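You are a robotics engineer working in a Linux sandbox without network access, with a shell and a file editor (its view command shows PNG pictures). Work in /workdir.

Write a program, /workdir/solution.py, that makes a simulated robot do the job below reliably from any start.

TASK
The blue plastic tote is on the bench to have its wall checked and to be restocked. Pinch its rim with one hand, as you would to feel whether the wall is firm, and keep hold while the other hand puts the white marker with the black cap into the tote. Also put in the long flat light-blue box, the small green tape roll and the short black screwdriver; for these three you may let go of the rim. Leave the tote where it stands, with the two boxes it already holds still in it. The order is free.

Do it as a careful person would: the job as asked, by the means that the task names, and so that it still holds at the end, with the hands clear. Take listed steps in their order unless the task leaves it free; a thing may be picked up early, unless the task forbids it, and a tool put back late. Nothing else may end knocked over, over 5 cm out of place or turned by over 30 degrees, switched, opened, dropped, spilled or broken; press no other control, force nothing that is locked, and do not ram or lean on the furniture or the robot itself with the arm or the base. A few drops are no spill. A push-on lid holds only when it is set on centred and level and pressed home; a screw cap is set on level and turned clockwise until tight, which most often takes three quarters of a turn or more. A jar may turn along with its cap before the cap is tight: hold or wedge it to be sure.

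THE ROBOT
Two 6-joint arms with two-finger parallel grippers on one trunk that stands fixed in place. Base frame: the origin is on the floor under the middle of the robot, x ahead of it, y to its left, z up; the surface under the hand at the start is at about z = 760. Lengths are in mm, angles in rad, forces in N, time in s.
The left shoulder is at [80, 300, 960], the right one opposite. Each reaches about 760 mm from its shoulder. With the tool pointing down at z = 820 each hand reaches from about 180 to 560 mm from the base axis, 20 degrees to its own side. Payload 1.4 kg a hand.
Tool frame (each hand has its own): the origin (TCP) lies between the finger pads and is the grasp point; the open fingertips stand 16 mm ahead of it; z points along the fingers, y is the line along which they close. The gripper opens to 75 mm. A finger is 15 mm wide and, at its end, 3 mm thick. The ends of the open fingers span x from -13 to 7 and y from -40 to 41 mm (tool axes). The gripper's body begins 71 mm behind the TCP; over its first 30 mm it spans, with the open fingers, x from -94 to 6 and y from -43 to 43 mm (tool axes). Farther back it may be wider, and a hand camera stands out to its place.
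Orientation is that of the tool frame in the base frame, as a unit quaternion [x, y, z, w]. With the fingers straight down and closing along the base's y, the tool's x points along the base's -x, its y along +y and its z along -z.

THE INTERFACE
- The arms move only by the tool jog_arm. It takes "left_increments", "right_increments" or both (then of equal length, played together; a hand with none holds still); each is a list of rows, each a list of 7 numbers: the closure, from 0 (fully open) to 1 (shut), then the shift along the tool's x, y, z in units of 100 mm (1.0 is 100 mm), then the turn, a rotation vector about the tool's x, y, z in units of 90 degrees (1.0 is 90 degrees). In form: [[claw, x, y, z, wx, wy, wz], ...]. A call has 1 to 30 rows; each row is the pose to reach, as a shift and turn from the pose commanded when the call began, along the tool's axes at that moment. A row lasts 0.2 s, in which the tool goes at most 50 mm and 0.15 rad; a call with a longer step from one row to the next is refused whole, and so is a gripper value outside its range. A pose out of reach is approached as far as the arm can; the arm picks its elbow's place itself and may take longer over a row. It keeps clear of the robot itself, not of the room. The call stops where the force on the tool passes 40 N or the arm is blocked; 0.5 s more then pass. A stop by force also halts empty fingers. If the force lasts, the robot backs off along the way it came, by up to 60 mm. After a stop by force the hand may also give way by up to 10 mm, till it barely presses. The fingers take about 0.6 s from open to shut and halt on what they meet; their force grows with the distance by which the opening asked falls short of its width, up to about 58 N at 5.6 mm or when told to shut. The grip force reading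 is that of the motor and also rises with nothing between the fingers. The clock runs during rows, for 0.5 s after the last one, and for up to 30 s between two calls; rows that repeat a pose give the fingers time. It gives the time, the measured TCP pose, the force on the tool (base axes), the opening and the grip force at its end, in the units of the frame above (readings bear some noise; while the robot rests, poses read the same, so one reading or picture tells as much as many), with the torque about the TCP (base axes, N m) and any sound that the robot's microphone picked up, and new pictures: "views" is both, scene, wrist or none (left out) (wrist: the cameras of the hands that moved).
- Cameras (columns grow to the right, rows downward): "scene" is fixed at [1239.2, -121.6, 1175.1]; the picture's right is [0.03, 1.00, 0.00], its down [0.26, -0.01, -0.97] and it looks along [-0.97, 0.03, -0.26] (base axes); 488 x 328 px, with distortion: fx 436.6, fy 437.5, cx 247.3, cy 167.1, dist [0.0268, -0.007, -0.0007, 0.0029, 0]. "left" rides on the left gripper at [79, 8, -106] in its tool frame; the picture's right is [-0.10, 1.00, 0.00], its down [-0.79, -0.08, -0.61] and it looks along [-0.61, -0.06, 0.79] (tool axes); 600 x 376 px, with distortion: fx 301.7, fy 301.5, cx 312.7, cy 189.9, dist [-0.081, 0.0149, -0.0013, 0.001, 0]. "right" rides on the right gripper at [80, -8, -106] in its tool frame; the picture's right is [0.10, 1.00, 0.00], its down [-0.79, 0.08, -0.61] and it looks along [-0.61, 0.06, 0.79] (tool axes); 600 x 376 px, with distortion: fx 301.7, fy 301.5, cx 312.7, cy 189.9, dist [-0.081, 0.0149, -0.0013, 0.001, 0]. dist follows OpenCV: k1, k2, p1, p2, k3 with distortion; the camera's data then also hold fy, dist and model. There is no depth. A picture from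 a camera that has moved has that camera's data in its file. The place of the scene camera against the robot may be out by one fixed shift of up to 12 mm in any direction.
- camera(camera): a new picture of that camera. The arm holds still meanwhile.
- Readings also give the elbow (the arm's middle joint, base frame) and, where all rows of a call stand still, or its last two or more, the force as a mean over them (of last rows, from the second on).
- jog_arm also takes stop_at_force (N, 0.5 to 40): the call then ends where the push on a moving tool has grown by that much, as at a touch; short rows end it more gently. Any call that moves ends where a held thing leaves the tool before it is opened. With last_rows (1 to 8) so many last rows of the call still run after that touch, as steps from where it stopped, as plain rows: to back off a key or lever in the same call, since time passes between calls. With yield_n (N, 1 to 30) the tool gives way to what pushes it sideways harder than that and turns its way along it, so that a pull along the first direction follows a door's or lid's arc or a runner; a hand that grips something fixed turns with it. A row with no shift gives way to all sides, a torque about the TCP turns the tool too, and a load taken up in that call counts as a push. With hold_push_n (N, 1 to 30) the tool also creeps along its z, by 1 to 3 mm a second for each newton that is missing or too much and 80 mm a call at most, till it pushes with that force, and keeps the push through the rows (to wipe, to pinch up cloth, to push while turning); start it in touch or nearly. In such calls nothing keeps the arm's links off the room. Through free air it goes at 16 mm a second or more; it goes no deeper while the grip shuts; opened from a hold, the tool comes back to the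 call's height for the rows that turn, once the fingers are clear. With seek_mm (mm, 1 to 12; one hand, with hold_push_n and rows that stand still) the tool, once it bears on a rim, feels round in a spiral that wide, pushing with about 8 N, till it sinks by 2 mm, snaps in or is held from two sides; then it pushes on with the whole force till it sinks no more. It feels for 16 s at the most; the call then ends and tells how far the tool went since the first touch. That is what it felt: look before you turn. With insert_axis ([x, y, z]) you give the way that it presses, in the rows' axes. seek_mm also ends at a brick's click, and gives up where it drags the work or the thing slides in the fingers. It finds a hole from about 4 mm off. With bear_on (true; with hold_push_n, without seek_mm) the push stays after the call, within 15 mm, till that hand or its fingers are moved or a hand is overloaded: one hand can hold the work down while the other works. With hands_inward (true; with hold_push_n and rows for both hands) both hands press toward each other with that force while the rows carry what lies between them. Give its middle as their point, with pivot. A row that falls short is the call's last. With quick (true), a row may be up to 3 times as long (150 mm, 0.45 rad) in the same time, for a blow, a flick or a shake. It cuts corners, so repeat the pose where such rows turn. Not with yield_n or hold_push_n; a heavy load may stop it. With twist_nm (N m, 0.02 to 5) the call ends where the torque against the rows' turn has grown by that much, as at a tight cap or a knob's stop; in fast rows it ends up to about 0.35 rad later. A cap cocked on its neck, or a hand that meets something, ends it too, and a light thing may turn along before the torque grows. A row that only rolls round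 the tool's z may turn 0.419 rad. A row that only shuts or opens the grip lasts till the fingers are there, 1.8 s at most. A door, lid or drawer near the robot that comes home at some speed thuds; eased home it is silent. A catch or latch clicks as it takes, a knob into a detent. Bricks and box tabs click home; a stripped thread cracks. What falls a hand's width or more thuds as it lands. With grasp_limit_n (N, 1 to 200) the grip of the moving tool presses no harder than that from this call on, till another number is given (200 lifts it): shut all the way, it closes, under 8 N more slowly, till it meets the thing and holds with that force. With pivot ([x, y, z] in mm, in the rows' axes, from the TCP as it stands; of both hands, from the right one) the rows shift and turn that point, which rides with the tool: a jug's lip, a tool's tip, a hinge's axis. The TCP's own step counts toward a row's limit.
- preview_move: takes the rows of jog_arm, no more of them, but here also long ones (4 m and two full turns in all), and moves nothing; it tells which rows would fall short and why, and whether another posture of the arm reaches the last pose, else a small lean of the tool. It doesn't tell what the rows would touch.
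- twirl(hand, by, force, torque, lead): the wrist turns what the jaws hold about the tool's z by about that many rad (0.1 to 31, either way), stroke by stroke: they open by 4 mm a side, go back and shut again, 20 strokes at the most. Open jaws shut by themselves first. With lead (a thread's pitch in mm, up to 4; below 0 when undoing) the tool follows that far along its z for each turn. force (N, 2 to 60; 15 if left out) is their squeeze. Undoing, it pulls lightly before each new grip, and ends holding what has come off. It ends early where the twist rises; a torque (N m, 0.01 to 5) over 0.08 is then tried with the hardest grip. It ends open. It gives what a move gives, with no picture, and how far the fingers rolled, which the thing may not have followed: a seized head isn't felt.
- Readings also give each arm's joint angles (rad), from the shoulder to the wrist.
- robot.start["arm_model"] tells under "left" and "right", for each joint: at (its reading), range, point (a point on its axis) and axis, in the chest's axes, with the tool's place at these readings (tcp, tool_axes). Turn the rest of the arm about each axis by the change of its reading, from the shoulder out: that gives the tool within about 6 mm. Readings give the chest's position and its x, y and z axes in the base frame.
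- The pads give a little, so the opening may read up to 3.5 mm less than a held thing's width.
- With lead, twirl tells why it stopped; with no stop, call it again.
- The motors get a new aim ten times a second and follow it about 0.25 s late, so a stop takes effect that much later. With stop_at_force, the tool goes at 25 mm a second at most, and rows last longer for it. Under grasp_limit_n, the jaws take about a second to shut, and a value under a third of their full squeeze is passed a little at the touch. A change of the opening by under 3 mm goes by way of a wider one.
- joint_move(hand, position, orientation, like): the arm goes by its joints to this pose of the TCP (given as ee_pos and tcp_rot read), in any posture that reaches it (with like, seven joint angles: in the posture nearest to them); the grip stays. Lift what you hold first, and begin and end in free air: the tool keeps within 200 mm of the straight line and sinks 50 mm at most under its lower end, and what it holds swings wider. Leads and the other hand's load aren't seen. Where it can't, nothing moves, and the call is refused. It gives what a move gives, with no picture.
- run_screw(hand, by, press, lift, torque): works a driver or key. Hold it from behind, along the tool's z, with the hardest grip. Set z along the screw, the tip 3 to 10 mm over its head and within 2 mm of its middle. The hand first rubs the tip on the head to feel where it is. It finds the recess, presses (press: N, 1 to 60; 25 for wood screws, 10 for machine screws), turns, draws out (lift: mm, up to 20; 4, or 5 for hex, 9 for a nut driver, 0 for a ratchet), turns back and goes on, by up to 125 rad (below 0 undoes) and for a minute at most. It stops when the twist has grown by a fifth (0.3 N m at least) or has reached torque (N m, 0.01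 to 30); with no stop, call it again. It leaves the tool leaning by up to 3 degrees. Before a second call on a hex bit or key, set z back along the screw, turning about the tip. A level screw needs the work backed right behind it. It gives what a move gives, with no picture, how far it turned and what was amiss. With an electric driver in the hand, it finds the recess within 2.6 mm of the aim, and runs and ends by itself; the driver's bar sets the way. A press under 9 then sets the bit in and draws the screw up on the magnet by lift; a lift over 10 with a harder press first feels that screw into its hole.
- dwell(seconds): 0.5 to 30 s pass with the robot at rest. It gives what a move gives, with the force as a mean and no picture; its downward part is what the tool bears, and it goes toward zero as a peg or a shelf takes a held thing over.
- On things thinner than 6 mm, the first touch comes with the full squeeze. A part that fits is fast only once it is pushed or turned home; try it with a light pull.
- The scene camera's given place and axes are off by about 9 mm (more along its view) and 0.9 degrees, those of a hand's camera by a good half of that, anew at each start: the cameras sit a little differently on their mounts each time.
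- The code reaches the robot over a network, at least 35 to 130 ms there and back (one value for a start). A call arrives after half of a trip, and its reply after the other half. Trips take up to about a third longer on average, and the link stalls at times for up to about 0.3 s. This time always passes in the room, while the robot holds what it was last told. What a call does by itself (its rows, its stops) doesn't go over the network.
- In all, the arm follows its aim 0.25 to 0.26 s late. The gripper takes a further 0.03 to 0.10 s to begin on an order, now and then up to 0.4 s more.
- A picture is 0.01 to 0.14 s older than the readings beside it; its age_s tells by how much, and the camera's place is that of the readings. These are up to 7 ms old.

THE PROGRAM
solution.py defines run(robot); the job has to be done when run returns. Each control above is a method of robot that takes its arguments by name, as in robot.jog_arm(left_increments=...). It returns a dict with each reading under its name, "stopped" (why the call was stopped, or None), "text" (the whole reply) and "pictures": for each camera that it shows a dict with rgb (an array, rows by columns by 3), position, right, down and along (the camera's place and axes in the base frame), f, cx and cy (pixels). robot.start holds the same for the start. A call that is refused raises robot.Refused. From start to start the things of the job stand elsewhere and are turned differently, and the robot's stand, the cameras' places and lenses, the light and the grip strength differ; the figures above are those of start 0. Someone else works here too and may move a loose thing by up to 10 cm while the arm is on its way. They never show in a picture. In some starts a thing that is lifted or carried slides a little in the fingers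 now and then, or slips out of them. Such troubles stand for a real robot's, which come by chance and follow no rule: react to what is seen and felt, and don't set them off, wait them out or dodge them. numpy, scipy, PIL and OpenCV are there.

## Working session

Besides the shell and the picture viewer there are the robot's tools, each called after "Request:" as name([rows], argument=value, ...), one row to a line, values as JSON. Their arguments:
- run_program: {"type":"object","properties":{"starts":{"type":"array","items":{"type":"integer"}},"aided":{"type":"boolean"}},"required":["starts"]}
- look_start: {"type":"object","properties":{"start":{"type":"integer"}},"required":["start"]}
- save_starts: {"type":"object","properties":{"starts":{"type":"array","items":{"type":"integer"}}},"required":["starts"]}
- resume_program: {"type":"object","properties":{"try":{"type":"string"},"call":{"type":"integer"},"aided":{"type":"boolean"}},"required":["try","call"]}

Start 0 reads:
time_s: 0.0
left_ee_pos: [396.7, 302.1, 885.6]
left_tcp_rot: [-0.001, 1.0, -0.001, 0.0]
left_contact_force: [0.6, 0.7, 0.1]
left_wrist_torque: [0.01, 0.04, 0.02]
left_finger_gap: 75.0
left_finger_force: 0.0
left_joint angles: [-0.005, 0.466, 0.0, 1.627, 1.049, 1.569, -0.005]
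left_elbow: [197.4, 300.6, 1196.8]
right_ee_pos: [395.5, -300.8, 884.2]
right_tcp_rot: [-0.002, 1.0, 0.001, -0.003]
right_contact_force: [-0.5, 0.0, 0.0]
right_wrist_torque: [0.01, 0.0, -0.02]
right_finger_gap: 74.9
right_finger_force: 0.2
right_joint angles: [-0.002, 0.468, 0.0, 1.628, 1.051, 1.569, -0.005]
right_elbow: [198.7, -301.5, 1197.1]
chest position: [-0.0, -0.1, 960.0]
chest axes: [[1.0, 0.0, 0.0], [0.0, 1.0, 0.0], [0.0, 0.0, 1.0]]
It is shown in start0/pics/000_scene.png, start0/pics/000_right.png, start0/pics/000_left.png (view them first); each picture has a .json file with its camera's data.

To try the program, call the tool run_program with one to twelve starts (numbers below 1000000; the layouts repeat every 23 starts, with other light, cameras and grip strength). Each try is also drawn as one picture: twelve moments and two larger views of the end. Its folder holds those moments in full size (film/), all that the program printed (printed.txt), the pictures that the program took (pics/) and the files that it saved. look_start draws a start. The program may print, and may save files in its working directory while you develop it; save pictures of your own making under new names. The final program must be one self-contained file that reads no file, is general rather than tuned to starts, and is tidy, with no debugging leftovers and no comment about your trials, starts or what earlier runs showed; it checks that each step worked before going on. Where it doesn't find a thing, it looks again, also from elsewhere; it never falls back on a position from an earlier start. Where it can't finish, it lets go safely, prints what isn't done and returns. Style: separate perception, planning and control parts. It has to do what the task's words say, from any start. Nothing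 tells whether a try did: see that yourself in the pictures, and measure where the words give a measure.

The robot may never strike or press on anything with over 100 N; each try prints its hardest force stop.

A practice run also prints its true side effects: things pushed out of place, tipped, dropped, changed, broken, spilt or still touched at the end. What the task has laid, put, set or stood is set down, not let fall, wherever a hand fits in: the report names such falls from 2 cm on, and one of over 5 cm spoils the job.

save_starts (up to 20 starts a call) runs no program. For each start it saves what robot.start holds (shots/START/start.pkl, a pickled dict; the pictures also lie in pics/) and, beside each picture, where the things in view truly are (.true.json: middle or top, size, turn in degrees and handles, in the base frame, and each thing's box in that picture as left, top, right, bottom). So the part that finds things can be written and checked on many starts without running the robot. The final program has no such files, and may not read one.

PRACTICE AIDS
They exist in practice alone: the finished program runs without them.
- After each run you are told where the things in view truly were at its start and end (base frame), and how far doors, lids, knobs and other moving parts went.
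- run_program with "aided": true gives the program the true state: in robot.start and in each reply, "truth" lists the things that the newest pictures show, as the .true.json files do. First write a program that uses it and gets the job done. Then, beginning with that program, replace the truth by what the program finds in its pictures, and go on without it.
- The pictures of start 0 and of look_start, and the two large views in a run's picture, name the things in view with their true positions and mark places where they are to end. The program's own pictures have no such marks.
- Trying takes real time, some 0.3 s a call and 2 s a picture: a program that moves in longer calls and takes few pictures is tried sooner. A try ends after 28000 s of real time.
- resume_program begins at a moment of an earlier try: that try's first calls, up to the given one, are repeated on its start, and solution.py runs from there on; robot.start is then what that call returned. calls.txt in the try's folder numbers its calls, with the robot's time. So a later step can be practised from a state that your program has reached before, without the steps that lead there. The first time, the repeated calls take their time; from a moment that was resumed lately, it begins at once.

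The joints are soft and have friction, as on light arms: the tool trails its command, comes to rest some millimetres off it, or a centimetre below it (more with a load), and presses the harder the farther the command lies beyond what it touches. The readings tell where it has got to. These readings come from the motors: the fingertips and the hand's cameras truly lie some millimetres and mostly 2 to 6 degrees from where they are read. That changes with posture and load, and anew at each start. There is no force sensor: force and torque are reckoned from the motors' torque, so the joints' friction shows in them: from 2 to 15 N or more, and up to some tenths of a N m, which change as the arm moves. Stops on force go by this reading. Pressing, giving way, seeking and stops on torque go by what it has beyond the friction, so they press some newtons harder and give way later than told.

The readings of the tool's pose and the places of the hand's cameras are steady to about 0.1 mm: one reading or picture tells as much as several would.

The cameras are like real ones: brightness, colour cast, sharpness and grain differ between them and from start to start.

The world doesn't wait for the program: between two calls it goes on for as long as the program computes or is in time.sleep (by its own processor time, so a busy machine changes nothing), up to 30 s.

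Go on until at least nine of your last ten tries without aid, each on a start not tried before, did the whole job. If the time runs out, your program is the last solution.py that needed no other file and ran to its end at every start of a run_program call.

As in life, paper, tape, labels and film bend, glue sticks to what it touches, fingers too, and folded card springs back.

```bash
cd /workdir; ls -laR . | head -50; cat start0/pics/*.json; nproc; free -g; python3 -c "import cv2, scipy, numpy; print(cv2.__version__, scipy.__version__, numpy.__version__)"; pip list 2>/dev/null
```

```text
.:
total 16
drwxr-xr-x  4 agent agent 4096 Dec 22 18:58 .
drwxr-xr-x 22 root  root  4096 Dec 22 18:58 ..
drwxr-xr-x  2 agent agent 4096 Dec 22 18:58 pics
drwxr-xr-x  3 agent agent 4096 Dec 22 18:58 start0

./pics:
total 8
drwxr-xr-x 2 agent agent 4096 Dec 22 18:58 .
drwxr-xr-x 4 agent agent 4096 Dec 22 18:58 ..

./start0:
total 12
drwxr-xr-x 3 agent agent 4096 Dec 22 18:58 .
drwxr-xr-x 4 agent agent 4096 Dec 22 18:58 ..
drwxr-xr-x 2 agent agent 4096 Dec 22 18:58 pics

./start0/pics:
total 768
drwxr-xr-x 2 agent agent   4096 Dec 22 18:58 .
drwxr-xr-x 3 agent agent   4096 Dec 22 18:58 ..
-rw-r--r-- 1 agent agent    274 Jan  1  1970 000_left.json
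-rw-r--r-- 1 agent agent 258003 Jan  1  1970 000_left.png
-rw-r--r-- 1 agent agent    271 Jan  1  1970 000_right.json
-rw-r--r-- 1 agent agent 298961 Jan  1  1970 000_right.png
-rw-r--r-- 1 agent agent    274 Jan  1  1970 000_scene.json
-rw-r--r-- 1 agent agent 205390 Jan  1  1970 000_scene.png
{"position": [316.6, 308.8, 991.4], "right": [0.0957, 0.9954, -0.0024], "down": [0.7868, -0.0741, 0.6128], "along": [0.6099, -0.0605, -0.7902], "f": 301.7, "cx": 312.7, "cy": 189.9, "fy": 301.5, "dist": [-0.081, 0.0149, -0.0013, 0.001, 0], "model": "radial", "age_s": 0.031}{"position": [316.4, -308.3, 990.2], "right": [-0.1012, 0.9948, 0.002], "down": [0.7901, 0.0792, 0.6078], "along": [0.6046, 0.0632, -0.7941], "f": 301.7, "cx": 312.7, "cy": 189.9, "fy": 301.5, "dist": [-0.081, 0.0149, -0.0013, 0.001, 0], "model": "radial", "age_s": 0.02}{"position": [1239.2, -121.6, 1175.1], "right": [0.0342, 0.9994, 0.0], "down": [0.2577, -0.0088, -0.9662], "along": [-0.9656, 0.033, -0.2578], "f": 436.6, "cx": 247.3, "cy": 167.1, "fy": 437.5, "dist": [0.0268, -0.007, -0.0007, 0.0029, 0], "model": "radial", "age_s": 0.034}2
               total        used        free      shared  buff/cache   available
Mem:               3           0           3           0           0           3
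Swap:              0           0           0
4.12.0 1.16.1 2.3.5
```

View /workdir/start0/pics/000_scene.png

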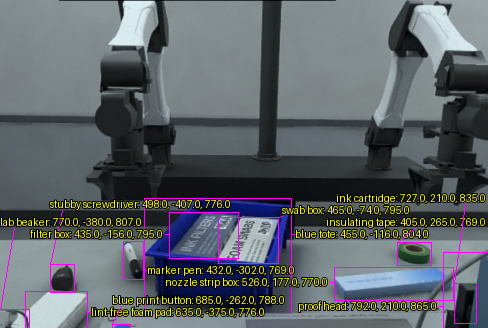

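View /workdir/start0/pics/000_left.png

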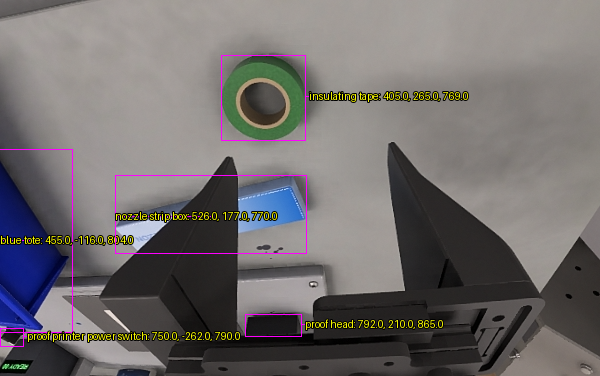

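View /workdir/start0/pics/000_right.png

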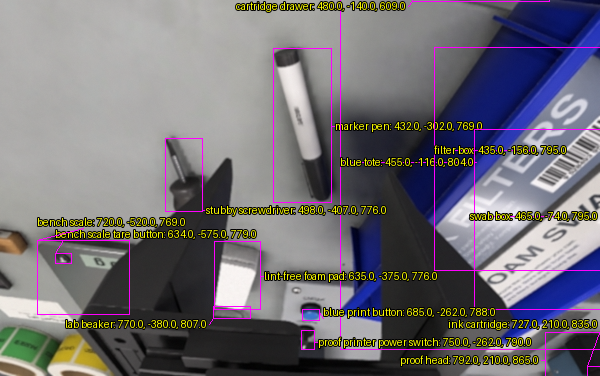

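Request:
save_starts(starts=[0,1,2,3,4,5,6,7,8,9,10,11,12,13,14,15,16,17,18,19])

```text
shots/0: start.pkl, pics/000_scene.true.json, pics/000_right.true.json, pics/000_left.true.json
shots/1: start.pkl, pics/000_scene.true.json, pics/000_right.true.json, pics/000_left.true.json
shots/2: start.pkl, pics/000_scene.true.json, pics/000_right.true.json, pics/000_left.true.json
shots/3: start.pkl, pics/000_scene.true.json, pics/000_right.true.json, pics/000_left.true.json
shots/4: start.pkl, pics/000_scene.true.json, pics/000_right.true.json, pics/000_left.true.json
shots/5: start.pkl, pics/000_scene.true.json, pics/000_right.true.json, pics/000_left.true.json
shots/6: start.pkl, pics/000_scene.true.json, pics/000_right.true.json, pics/000_left.true.json
shots/7: start.pkl, pics/000_scene.true.json, pics/000_right.true.json, pics/000_left.true.json
shots/8: start.pkl, pics/000_scene.true.json, pics/000_right.true.json, pics/000_left.true.json
shots/9: start.pkl, pics/000_scene.true.json, pics/000_right.true.json, pics/000_left.true.json
shots/10: start.pkl, pics/000_scene.true.json, pics/000_right.true.json, pics/000_left.true.json
shots/11: start.pkl, pics/000_scene.true.json, pics/000_right.true.json, pics/000_left.true.json
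shots/12: start.pkl, pics/000_scene.true.json, pics/000_right.true.json, pics/000_left.true.json
shots/13: start.pkl, pics/000_scene.true.json, pics/000_right.true.json, pics/000_left.true.json
shots/14: start.pkl, pics/000_scene.true.json, pics/000_right.true.json, pics/000_left.true.json
shots/15: start.pkl, pics/000_scene.true.json, pics/000_right.true.json, pics/000_left.true.json
shots/16: start.pkl, pics/000_scene.true.json, pics/000_right.true.json, pics/000_left.true.json
shots/17: start.pkl, pics/000_scene.true.json, pics/000_right.true.json, pics/000_left.true.json
shots/18: start.pkl, pics/000_scene.true.json, pics/000_right.true.json, pics/000_left.true.json
shots/19: start.pkl, pics/000_scene.true.json, pics/000_right.true.json, pics/000_left.true.json
```

```bash
cd /workdir; ls shots/0/pics; python3 -c "
import json
for c in ['scene','left','right']:
    d=json.load(open(f'shots/0/pics/000_{c}.true.json'))
    print(c)
    if isinstance(d,list):
        for x in d: print('  ',x)
    else: print(json.dumps(d,indent=0)[:5000])
import pickle
s=pickle.load(open('shots/0/start.pkl','rb'))
for k,v in s.items():
    if k!='pictures': print(k,':',v)
for k,v in s['pictures'].items():
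    print(k,{a:(b if a!='rgb' else b.shape) for a,b in v.items()})
"
```

```text
000_left.json
000_left.png
000_left.true.json
000_right.json
000_right.png
000_right.true.json
000_scene.json
000_scene.png
000_scene.true.json
scene
{
"time_s": 0.0,
"things": [
{
"name": "marker pen",
"centre": [
432.0,
-302.0,
769.0
],
"size": [
135.0,
20.0,
18.0
],
"yaw": 20.0,
"tilt": 0,
"foot_top_z": [
760.0,
778.0
],
"box": [
123,
241,
143,
279
]
},
{
"name": "blue tote",
"centre": [
455.0,
-116.0,
804.0
],
"size": [
208.0,
284.0,
88.0
],
"yaw": 77.0,
"tilt": 0,
"foot_top_z": [
760.0,
848.0
],
"box": [
144,
198,
291,
313
]
},
{
"name": "nozzle strip box",
"centre": [
526.0,
177.0,
770.0
],
"size": [
205.0,
46.0,
20.0
],
"yaw": 100.0,
"tilt": 0,
"foot_top_z": [
760.0,
780.0
],
"box": [
334,
267,
453,
300
]
},
{
"name": "insulating tape",
"centre": [
405.0,
265.0,
769.0
],
"size": [
62.0,
62.0,
19.0
],
"yaw": -84.0,
"tilt": 0,
"foot_top_z": [
760.0,
779.0
],
"box": [
397,
242,
431,
265
]
},
{
"name": "stubby screwdriver",
"centre": [
498.0,
-407.0,
776.0
],
"size": [
95.0,
36.0,
33.0
],
"yaw": -164.0,
"tilt": 0,
"foot_top_z": [
760.0,
793.0
],
"handles": [
[
523.0,
-400.0,
776.0
]
],
"box": [
50,
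264,
74,
292
]
},
{
"name": "filter box",
"centre": [
435.0,
-156.0,
795.0
],
"size": [
210.0,
78.0,
62.0
],
"yaw": 167.0,
"tilt": 0,
"foot_top_z": [
764.0,
826.0
],
"box": [
169,
212,
238,
258
]
},
{
"name": "swab box",
"centre": [
465.0,
-74.0,
795.0
],
"size": [
220.0,
78.0,
62.0
],
"yaw": 167.0,
"tilt": 0,
"foot_top_z": [
764.0,
826.0
],
"box": [
218,
217,
278,
263
]
},
{
"name": "lint-free foam pad",
"centre": [
635.0,
-375.0,
776.0
],
"corners": [
[
684.0,
-353.0,
763.0
],
[
596.0,
-338.0,
763.0
],
[
586.0,
-397.0,
777.0
],
[
674.0,
-412.0,
789.0
]
],
"top_z": 792.0,
"box": [
25,
291,
87,
334
]
},
{
"name": "blue print button",
"centre": [
685.0,
-262.0,
788.0
],
"handles": [
[
685.0,
-262.0,
795.0
]
],
"moves": "slides",
"axis": [
0.0,
0.0,
-1.0
],
"now": -0.0,
"shut_open": [
0.0,
4.0
],
"box": [
112,
324,
130,
334
]
},
{
"name": "cartridge drawer",
"centre": [
480.0,
-140.0,
609.0
],
"handles": [
[
307.0,
-140.0,
650.0
]
],
"moves": "slides",
"axis": [
-1.0,
0.0,
0.0
],
"now": 0.0,
"shut_open": [
0.0,
340.0
]
},
{
"name": "ink cartridge",
"centre": [
727.0,
210.0,
835.0
],
"size": [
60.0,
20.0,
90.0
],
"yaw": -90.0,
"tilt": 0,
"foot_top_z": [
790.0,
880.0
],
"box": [
454,
283,
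476,
323
]
},
{
"name": "proof printer power switch",
"centre": [
750.0,
-262.0,
790.0
],
"handles": [
[
750.0,
-262.0,
796.0
]
],
"moves": "turns",
"axis": [
0.0,
0.0,
-1.0
],
"pivot": [
750.0,
-262.0,
780.0
],
"now": 90.0,
"shut_open": [
0.0,
90.0
]
},
{
"name": "bench scale tare button",
"centre": [
634.0,
-575.0,
779.0
],
"handles": [
[
634.0,
-575.0,
781.0
]
],
"moves": "slides",
"axis": [
0.0,
0.0,
-1.0
],
"now": -0.0,
"shut_open": [
0.0,
2.0
]
},
{
"name": "lab beaker",
"centre": [
770.0,
-380.0,
807.0
],
"size": [
75.0,
71.0,
95.0
],
"yaw": -90.0,
"tilt": 0,
"foot_top_z": [
760.0,
855.0
],
"box": [
-1,
309,
29,
334
]
},
{
"name": "proof head",
"centre": [
792.0,
210.0,
865.0
],
"handles": [
[
777.0,
210.0,
892.0
]
],
"moves": "slides",
"axis": [
0.0,
-1.0,
0.0
],
"now": 0.0,
"shut_open": [
0.0,
350.0
],
"box": [
443,
252,
498,
335
]
},
{
"name": "bench scale",
"centre": [
720.0,
-520.0,
769.0
],
"size": [
170.0,
220.0,
18.0
],
"yaw": -90.0,
"tilt": 0,
"foot_top_z": [
760.0,
778.0
]
}
]
}
left
{
"time_s": 0.0,
"things": [
{
"name": "marker pen",
"centre": [
432.0,
-302.0,
769.0
],
"size": [
135.0,
20.0,
18.0
],
"yaw": 20.0,
"tilt": 0,
"foot_top_z": [
760.0,
778.0
]
},
{
"name": "blue tote",
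"centre": [
455.0,
-116.0,
804.0
],
"size": [
208.0,
284.0,
88.0
],
"yaw": 77.0,
"tilt": 0,
"foot_top_z": [
760.0,
848.0
],
"box": [
-6,
149,
72,
332
]
},
{
"name": "nozzle strip box",
"centre": [
526.0,
177.0,
770.0
],
"size": [
205.0,
46.0,
20.0
],
"yaw": 100.0,
"tilt": 0,
"foot_top_z": [
760.0,
780.0
],
"box": [
115,
175,
306,
253
]
},
{
"name": "insulating tape",
"centre": [
405.0,
265.0,
769.0
],
"size": [
62.0,
62.0,
19.0
],
"yaw": -84.0,
"tilt": 0,
"foot_top_z": [
760.0,
779.0
],
"box": [
221,
55,
305,
140
]
},
{
"name": "stubby screwdriver",
"centre": [
498.0,
-407.0,
776.0
],
"size": [
95.0,
36.0,
33.0
],
"yaw": -164.0,
"tilt": 0,
"foot_top_z": [
760.0,
793.0
],
"handles": [
[
523.0,
-400.0,
776.0
]
]
},
{
"name": "filter box",
"centre": [
435.0,
-156.0,
795.0
],
"size": [
210.0,
78.0,
62.0
],
"yaw": 167.0,
"tilt": 0,
"foot_top_z": [
764.0,
826.0
]
},
{
"name": "swab box",
"centre": [
465.0,
-74.0,
795.0
],
"size": [
220.0,
78.0,
62.0
],
"yaw": 167.0,
"tilt": 0,
"foot_top_z": [
764.0,
826.0
]
},
{
"name": "lint-free foam pad",
"centre": [
635.0,
-375.0,
776.0
],
"corners": [
[
684.0,
-353.0,
763.0
],
[
596.0,
-338.0,
763.0
],
[
586.0,
-397.0,
777.0
],
[
674.0,
-412.0,
789.0
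]
],
"top_z": 792.0
},
{
"name": "blue print button",
"centre": [
685.0,
-262.0,
788.0
],
"handles": [
[
685.0,
-262.0,
795.0
]
],
"moves": "slides",
"axis": [
0.0,
0.0,
-1.0
],
"now": -0.0,
"shut_open": [
0.0,
4.0
]
},
{
"name": "cartridge drawer",
"centre": [
480.0,
-140.0,
609.0
],
"handles": [
[
307.0,
-140.0,
650.0
]
],
"moves": "slides",
"axis": [
-1.0,
0.0,
0.0
],
"now": 0.0,
"shut_open": [
0.0,
340.0
]
},
{
"name": "ink cartridge",
"centre": [
727.0,
210.0,
835.0
],
"size": [
60.0,
20.0,
90.0
],
"yaw": -90.0,
"tilt": 0,
"foot_top_z": [
790.0,
880.0
]
},
{
"name": "proof printer power switch",
"centre": [
750.0,
-262.0,
790.0
],
"handles": [
[
750.0,
-262.0,
796.0
]
],
"moves": "turns",
"axis": [
0.0,
0.0,
-1.0
],
"pivot": [
750.0,
-262.0,
780.0
],
"now": 90.0,
"shut_open": [
0.0,
90.0
],
"box": [
0,
328,
23,
346
]
},
{
"name": "bench scale tare button",
"centre": [
634.0,
-575.0,
779.0
],
"handles": [
[
634.0,
-575.0,
781.0
]
],
"moves": "slides",
"axis": [
0.0,
0.0,
-1.0
],
"now": -0.0,
"shut_open": [
0.0,
2.0
]
},
{
"name": "lab beaker",
"centre": [
770.0,
-380.0,
807.0
],
"size": [
75.0,
71.0,
95.0
],
"yaw": -90.0,
"tilt": 0,
"foot_top_z": [
760.0,
855.0
]
},
{
"name": "proof head",
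"centre": [
792.0,
210.0,
865.0
],
"handles": [
[
777.0,
210.0,
892.0
]
],
"moves": "slides",
"axis": [
0.0,
-1.0,
0.0
],
"now": 0.0,
"shut_open": [
0.0,
350.0
],
"box": [
245,
314,
301,
336
]
},
{
"name": "bench scale",
"centre": [
720.0,
-520.0,
769.0
],
"size": [
170.0,
220.0,
18.0
],
"yaw": -90.0,
"tilt": 0,
"foot_top_z": [
760.0,
778.0
]
}
]
}
right
{
"time_s": 0.0,
"things": [
{
"name": "marker pen",
"centre": [
432.0,
-302.0,
769.0
],
"size": [
135.0,
20.0,
18.0
],
"yaw": 20.0,
"tilt": 0,
"foot_top_z": [
760.0,
778.0
],
"box": [
273,
48,
331,
202
]
},
{
"name": "blue tote",
"centre": [
455.0,
-116.0,
804.0
],
"size": [
208.0,
284.0,
88.0
],
"yaw": 77.0,
"tilt": 0,
"foot_top_z": [
760.0,
848.0
],
"box": [
340,
-21,
630,
349
]
},
{
"name": "nozzle strip box",
"centre": [
526.0,
177.0,
770.0
],
"size": [
205.0,
46.0,
20.0
],
"yaw": 100.0,
"tilt": 0,
"foot_top_z": [
760.0,
780.0
]
},
{
"name": "insulating tape",
"centre": [
405.0,
265.0,
769.0
],
"size": [
62.0,
62.0,
19.0
],
"yaw": -84.0,
"tilt": 0,
"foot_top_z": [
760.0,
779.0
]
},
{
"name": "stubby screwdriver",
"centre": [
498.0,
-407.0,
776.0
],
"size": [
95.0,
36.0,
33.0
],
"yaw": -164.0,
"tilt": 0,
"foot_top_z": [
760.0,
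793.0
],
"handles": [
[
523.0,
-400.0,
776.0
]
],
"box": [
165,
138,
202,
211
]
},
{
"name": "filter box",
"centre": [
435.0,
-156.0,
795.0
],
"size": [
210.0,
78.0,
62.0
],
"yaw": 167.0,
"tilt": 0,
"foot_top_z": [
764.0,
826.0
],
"box": [
434,
47,
633,
270
]
},
{
"name": "swab box",
"centre": [
465.0,
-74.0,
795.0
],
"size": [
220.0,
78.0,
62.0
],
"yaw": 167.0,
"tilt": 0,
"foot_top_z": [
764.0,
826.0
],
"box": [
474,
129,
634,
309
]
},
{
"name": "lint-free foam pad",
"centre": [
635.0,
-375.0,
776.0
],
"corners": [
[
684.0,
-353.0,
763.0
],
[
596.0,
-338.0,
763.0
],
[
586.0,
-397.0,
777.0
],
[
674.0,
-412.0,
789.0
]
],
"top_z": 792.0,
"box": [
214,
241,
260,
309
]
},
{
"name": "blue print button",
"centre": [
685.0,
-262.0,
788.0
],
"handles": [
[
685.0,
-262.0,
795.0
]
],
"moves": "slides",
"axis": [
0.0,
0.0,
-1.0
],
"now": -0.0,
"shut_open": [
0.0,
4.0
],
"box": [
302,
309,
319,
320
]
},
{
"name": "cartridge drawer",
"centre": [
480.0,
-140.0,
609.0
],
"handles": [
[
307.0,
-140.0,
650.0
]
],
"moves": "slides",
"axis": [
-1.0,
0.0,
0.0
],
"now": 0.0,
"shut_open": [
0.0,
340.0
],
"box": [
412,
-20,
549,
1
]
},
{
"name": "ink cartridge",
"centre": [
727.0,
210.0,
835.0
],
"size": [
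60.0,
20.0,
90.0
],
"yaw": -90.0,
"tilt": 0,
"foot_top_z": [
790.0,
880.0
],
"box": [
587,
366,
629,
389
]
},
{
"name": "proof printer power switch",
"centre": [
750.0,
-262.0,
790.0
],
"handles": [
[
750.0,
-262.0,
796.0
]
],
"moves": "turns",
"axis": [
0.0,
0.0,
-1.0
],
"pivot": [
750.0,
-262.0,
780.0
],
"now": 90.0,
"shut_open": [
0.0,
90.0
],
"box": [
301,
330,
314,
349
]
},
{
"name": "bench scale tare button",
"centre": [
634.0,
-575.0,
779.0
],
"handles": [
[
634.0,
-575.0,
781.0
]
],
"moves": "slides",
"axis": [
0.0,
0.0,
-1.0
],
"now": -0.0,
"shut_open": [
0.0,
2.0
],
"box": [
55,
253,
71,
263
]
},
{
"name": "lab beaker",
"centre": [
770.0,
-380.0,
807.0
],
"size": [
75.0,
71.0,
95.0
],
"yaw": -90.0,
"tilt": 0,
"foot_top_z": [
760.0,
855.0
],
"box": [
213,
306,
250,
318
]
},
{
"name": "proof head",
"centre": [
792.0,
210.0,
865.0
],
"handles": [
[
777.0,
210.0,
892.0
]
],
"moves": "slides",
"axis": [
0.0,
-1.0,
0.0
],
"now": 0.0,
"shut_open": [
0.0,
350.0
],
"box": [
545,
332,
630,
391
]
},
{
"name": "bench scale",
"centre": [
720.0,
-520.0,
769.0
],
"size": [
170.0,
220.0,
18.0
],
"yaw": -90.0,
"tilt": 0,
"foot_top_z": [
760.0,
778.0
],
"box": [
37,
240,
129,
314
]
}
]
}
stopped : None
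text : time_s: 0.0
left_ee_pos: [396.7, 302.1, 885.6]
left_tcp_rot: [-0.001, 1.0, -0.001, 0.0]
left_contact_force: [0.6, 0.7, 0.1]
left_wrist_torque: [0.01, 0.04, 0.02]
left_finger_gap: 75.0
left_finger_force: 0.0
left_joint angles: [-0.005, 0.466, 0.0, 1.627, 1.049, 1.569, -0.005]
left_elbow: [197.4, 300.6, 1196.8]
right_ee_pos: [395.5, -300.8, 884.2]
right_tcp_rot: [-0.002, 1.0, 0.001, -0.003]
right_contact_force: [-0.5, 0.0, 0.0]
right_wrist_torque: [0.01, 0.0, -0.02]
right_finger_gap: 74.9
right_finger_force: 0.2
right_joint angles: [-0.002, 0.468, 0.0, 1.628, 1.051, 1.569, -0.005]
right_elbow: [198.7, -301.5, 1197.1]
chest position: [-0.0, -0.1, 960.0]
chest axes: [[1.0, 0.0, 0.0], [0.0, 1.0, 0.0], [0.0, 0.0, 1.0]]
time_s : 0.0
left_ee_pos : [396.7, 302.1, 885.6]
left_tcp_rot : [-0.001, 1.0, -0.001, 0.0]
left_contact_force : [0.6, 0.7, 0.1]
left_wrist_torque : [0.01, 0.04, 0.02]
left_finger_gap : 75.0
left_finger_force : 0.0
left_joint angles : [-0.005, 0.466, 0.0, 1.627, 1.049, 1.569, -0.005]
left_elbow : [197.4, 300.6, 1196.8]
right_ee_pos : [395.5, -300.8, 884.2]
right_tcp_rot : [-0.002, 1.0, 0.001, -0.003]
right_contact_force : [-0.5, 0.0, 0.0]
right_wrist_torque : [0.01, 0.0, -0.02]
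right_finger_gap : 74.9
right_finger_force : 0.2
right_joint angles : [-0.002, 0.468, 0.0, 1.628, 1.051, 1.569, -0.005]
right_elbow : [198.7, -301.5, 1197.1]
chest position : [-0.0, -0.1, 960.0]
chest axes : [[1.0, 0.0, 0.0], [0.0, 1.0, 0.0], [0.0, 0.0, 1.0]]
arm_model : {'left': {'at': [-0.00611, 0.4653, 0.0, 1.62682, 1.04982, 1.56905, -0.00454], 'range': [[-2.58309, 3.01942], [-1.53589, 2.05949], [0.0, 0.0], [0.03491, 3.05433], [-1.53589, 1.53589], [0.03491, 3.10669], [-2.05949, 2.05949]], 'point': [[60.0, 300.0, -40.9], [80.0, 300.1, 0.0], [80.0, 300.1, 0.0], [198.5, 300.8, 235.9], [440.8, 302.3, 165.9], [480.3, 302.6, 91.9], [440.7, 302.3, 56.6]], 'axis': [[0.0, 0.0, -1.0], [-0.0061, 1.0, 0.0], [0.0, 0.0, 0.0], [-0.0061, 1.0, 0.0], [-0.0061, 1.0, 0.0], [1.0, 0.0061, -0.0004], [0.0004, 0.0017, 1.0]], 'slides': [False, False, False, False, False, False, False], 'tcp': [396.7, 302.0, -74.4], 'tool_axes': [[-1.0, -0.0015, 0.0004], [-0.0015, 1.0, -0.0017], [-0.0004, -0.0017, -1.0]]}, 'right': {'at': [-0.00209, 0.46845, 0.0, 1.62892, 1.05086, 1.56905, -0.00524], 'range': [[-2.58309, 3.01942], [-1.53589, 2.05949], [0.0, 0.0], [0.03491, 3.05433], [-1.53589, 1.53589], [0.03491, 3.10669], [-2.05949, 2.05949]], 'point': [[60.0, -300.0, -40.9], [80.0, -300.0, 0.0], [80.0, -300.0, 0.0], [199.2, -300.3, 235.6], [441.2, -300.8, 164.3], [480.2, -300.9, 90.0], [440.5, -300.7, 55.0]], 'axis': [[0.0, 0.0, 1.0], [0.0021, 1.0, 0.0], [0.0, 0.0, 0.0], [0.0021, 1.0, 0.0], [0.0021, 1.0, 0.0], [-1.0, 0.0021, 0.0066], [-0.0066, 0.0017, -1.0]], 'slides': [False, False, False, False, False, False, False], 'tcp': [395.6, -300.7, -75.7], 'tool_axes': [[-1.0, -0.0031, 0.0066], [-0.0031, 1.0, 0.0017], [-0.0066, 0.0017, -1.0]]}}
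scene {'position': array([1239.2, -121.6, 1175.1]), 'right': array([0.0342, 0.9994, 0.    ]), 'down': array([ 0.2577, -0.0088, -0.9662]), 'along': array([-0.9656,  0.033 , -0.2578]), 'f': 436.6, 'cx': 247.3, 'cy': 167.1, 'fy': 437.5, 'dist': array([ 0.0268, -0.007 , -0.0007,  0.0029,  0.    ]), 'model': 'radial', 'age_s': 0.034, 'rgb': (328, 488, 3)}
right {'position': array([ 316.4, -308.3,  990.2]), 'right': array([-0.1012,  0.9948,  0.002 ]), 'down': array([0.7901, 0.0792, 0.6078]), 'along': array([ 0.6046,  0.0632, -0.7941]), 'f': 301.7, 'cx': 312.7, 'cy': 189.9, 'fy': 301.5, 'dist': array([-0.081 ,  0.0149, -0.0013,  0.001 ,  0.    ]), 'model': 'radial', 'age_s': 0.02, 'rgb': (376, 600, 3)}
left {'position': array([316.6, 308.8, 991.4]), 'right': array([ 0.0957,  0.9954, -0.0024]), 'down': array([ 0.7868, -0.0741,  0.6128]), 'along': array([ 0.6099, -0.0605, -0.7902]), 'f': 301.7, 'cx': 312.7, 'cy': 189.9, 'fy': 301.5, 'dist': array([-0.081 ,  0.0149, -0.0013,  0.001 ,  0.    ]), 'model': 'radial', 'age_s': 0.031, 'rgb': (376, 600, 3)}
```

Request:
save_starts(starts=[20,21,22,23,24,25,26,27,28,29,30,31,32,33,34,35,36,37,38,39])

```text
shots/20: start.pkl, pics/000_scene.true.json, pics/000_right.true.json, pics/000_left.true.json
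shots/21: start.pkl, pics/000_scene.true.json, pics/000_right.true.json, pics/000_left.true.json
shots/22: start.pkl, pics/000_scene.true.json, pics/000_right.true.json, pics/000_left.true.json
shots/23: start.pkl, pics/000_scene.true.json, pics/000_right.true.json, pics/000_left.true.json
shots/24: start.pkl, pics/000_scene.true.json, pics/000_right.true.json, pics/000_left.true.json
shots/25: start.pkl, pics/000_scene.true.json, pics/000_right.true.json, pics/000_left.true.json
shots/26: start.pkl, pics/000_scene.true.json, pics/000_right.true.json, pics/000_left.true.json
shots/27: start.pkl, pics/000_scene.true.json, pics/000_right.true.json, pics/000_left.true.json
shots/28: start.pkl, pics/000_scene.true.json, pics/000_right.true.json, pics/000_left.true.json
shots/29: start.pkl, pics/000_scene.true.json, pics/000_right.true.json, pics/000_left.true.json
shots/30: start.pkl, pics/000_scene.true.json, pics/000_right.true.json, pics/000_left.true.json
shots/31: start.pkl, pics/000_scene.true.json, pics/000_right.true.json, pics/000_left.true.json
shots/32: start.pkl, pics/000_scene.true.json, pics/000_right.true.json, pics/000_left.true.json
shots/33: start.pkl, pics/000_scene.true.json, pics/000_right.true.json, pics/000_left.true.json
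shots/34: start.pkl, pics/000_scene.true.json, pics/000_right.true.json, pics/000_left.true.json
shots/35: start.pkl, pics/000_scene.true.json, pics/000_right.true.json, pics/000_left.true.json
shots/36: start.pkl, pics/000_scene.true.json, pics/000_right.true.json, pics/000_left.true.json
shots/37: start.pkl, pics/000_scene.true.json, pics/000_right.true.json, pics/000_left.true.json
shots/38: start.pkl, pics/000_scene.true.json, pics/000_right.true.json, pics/000_left.true.json
shots/39: start.pkl, pics/000_scene.true.json, pics/000_right.true.json, pics/000_left.true.json
```

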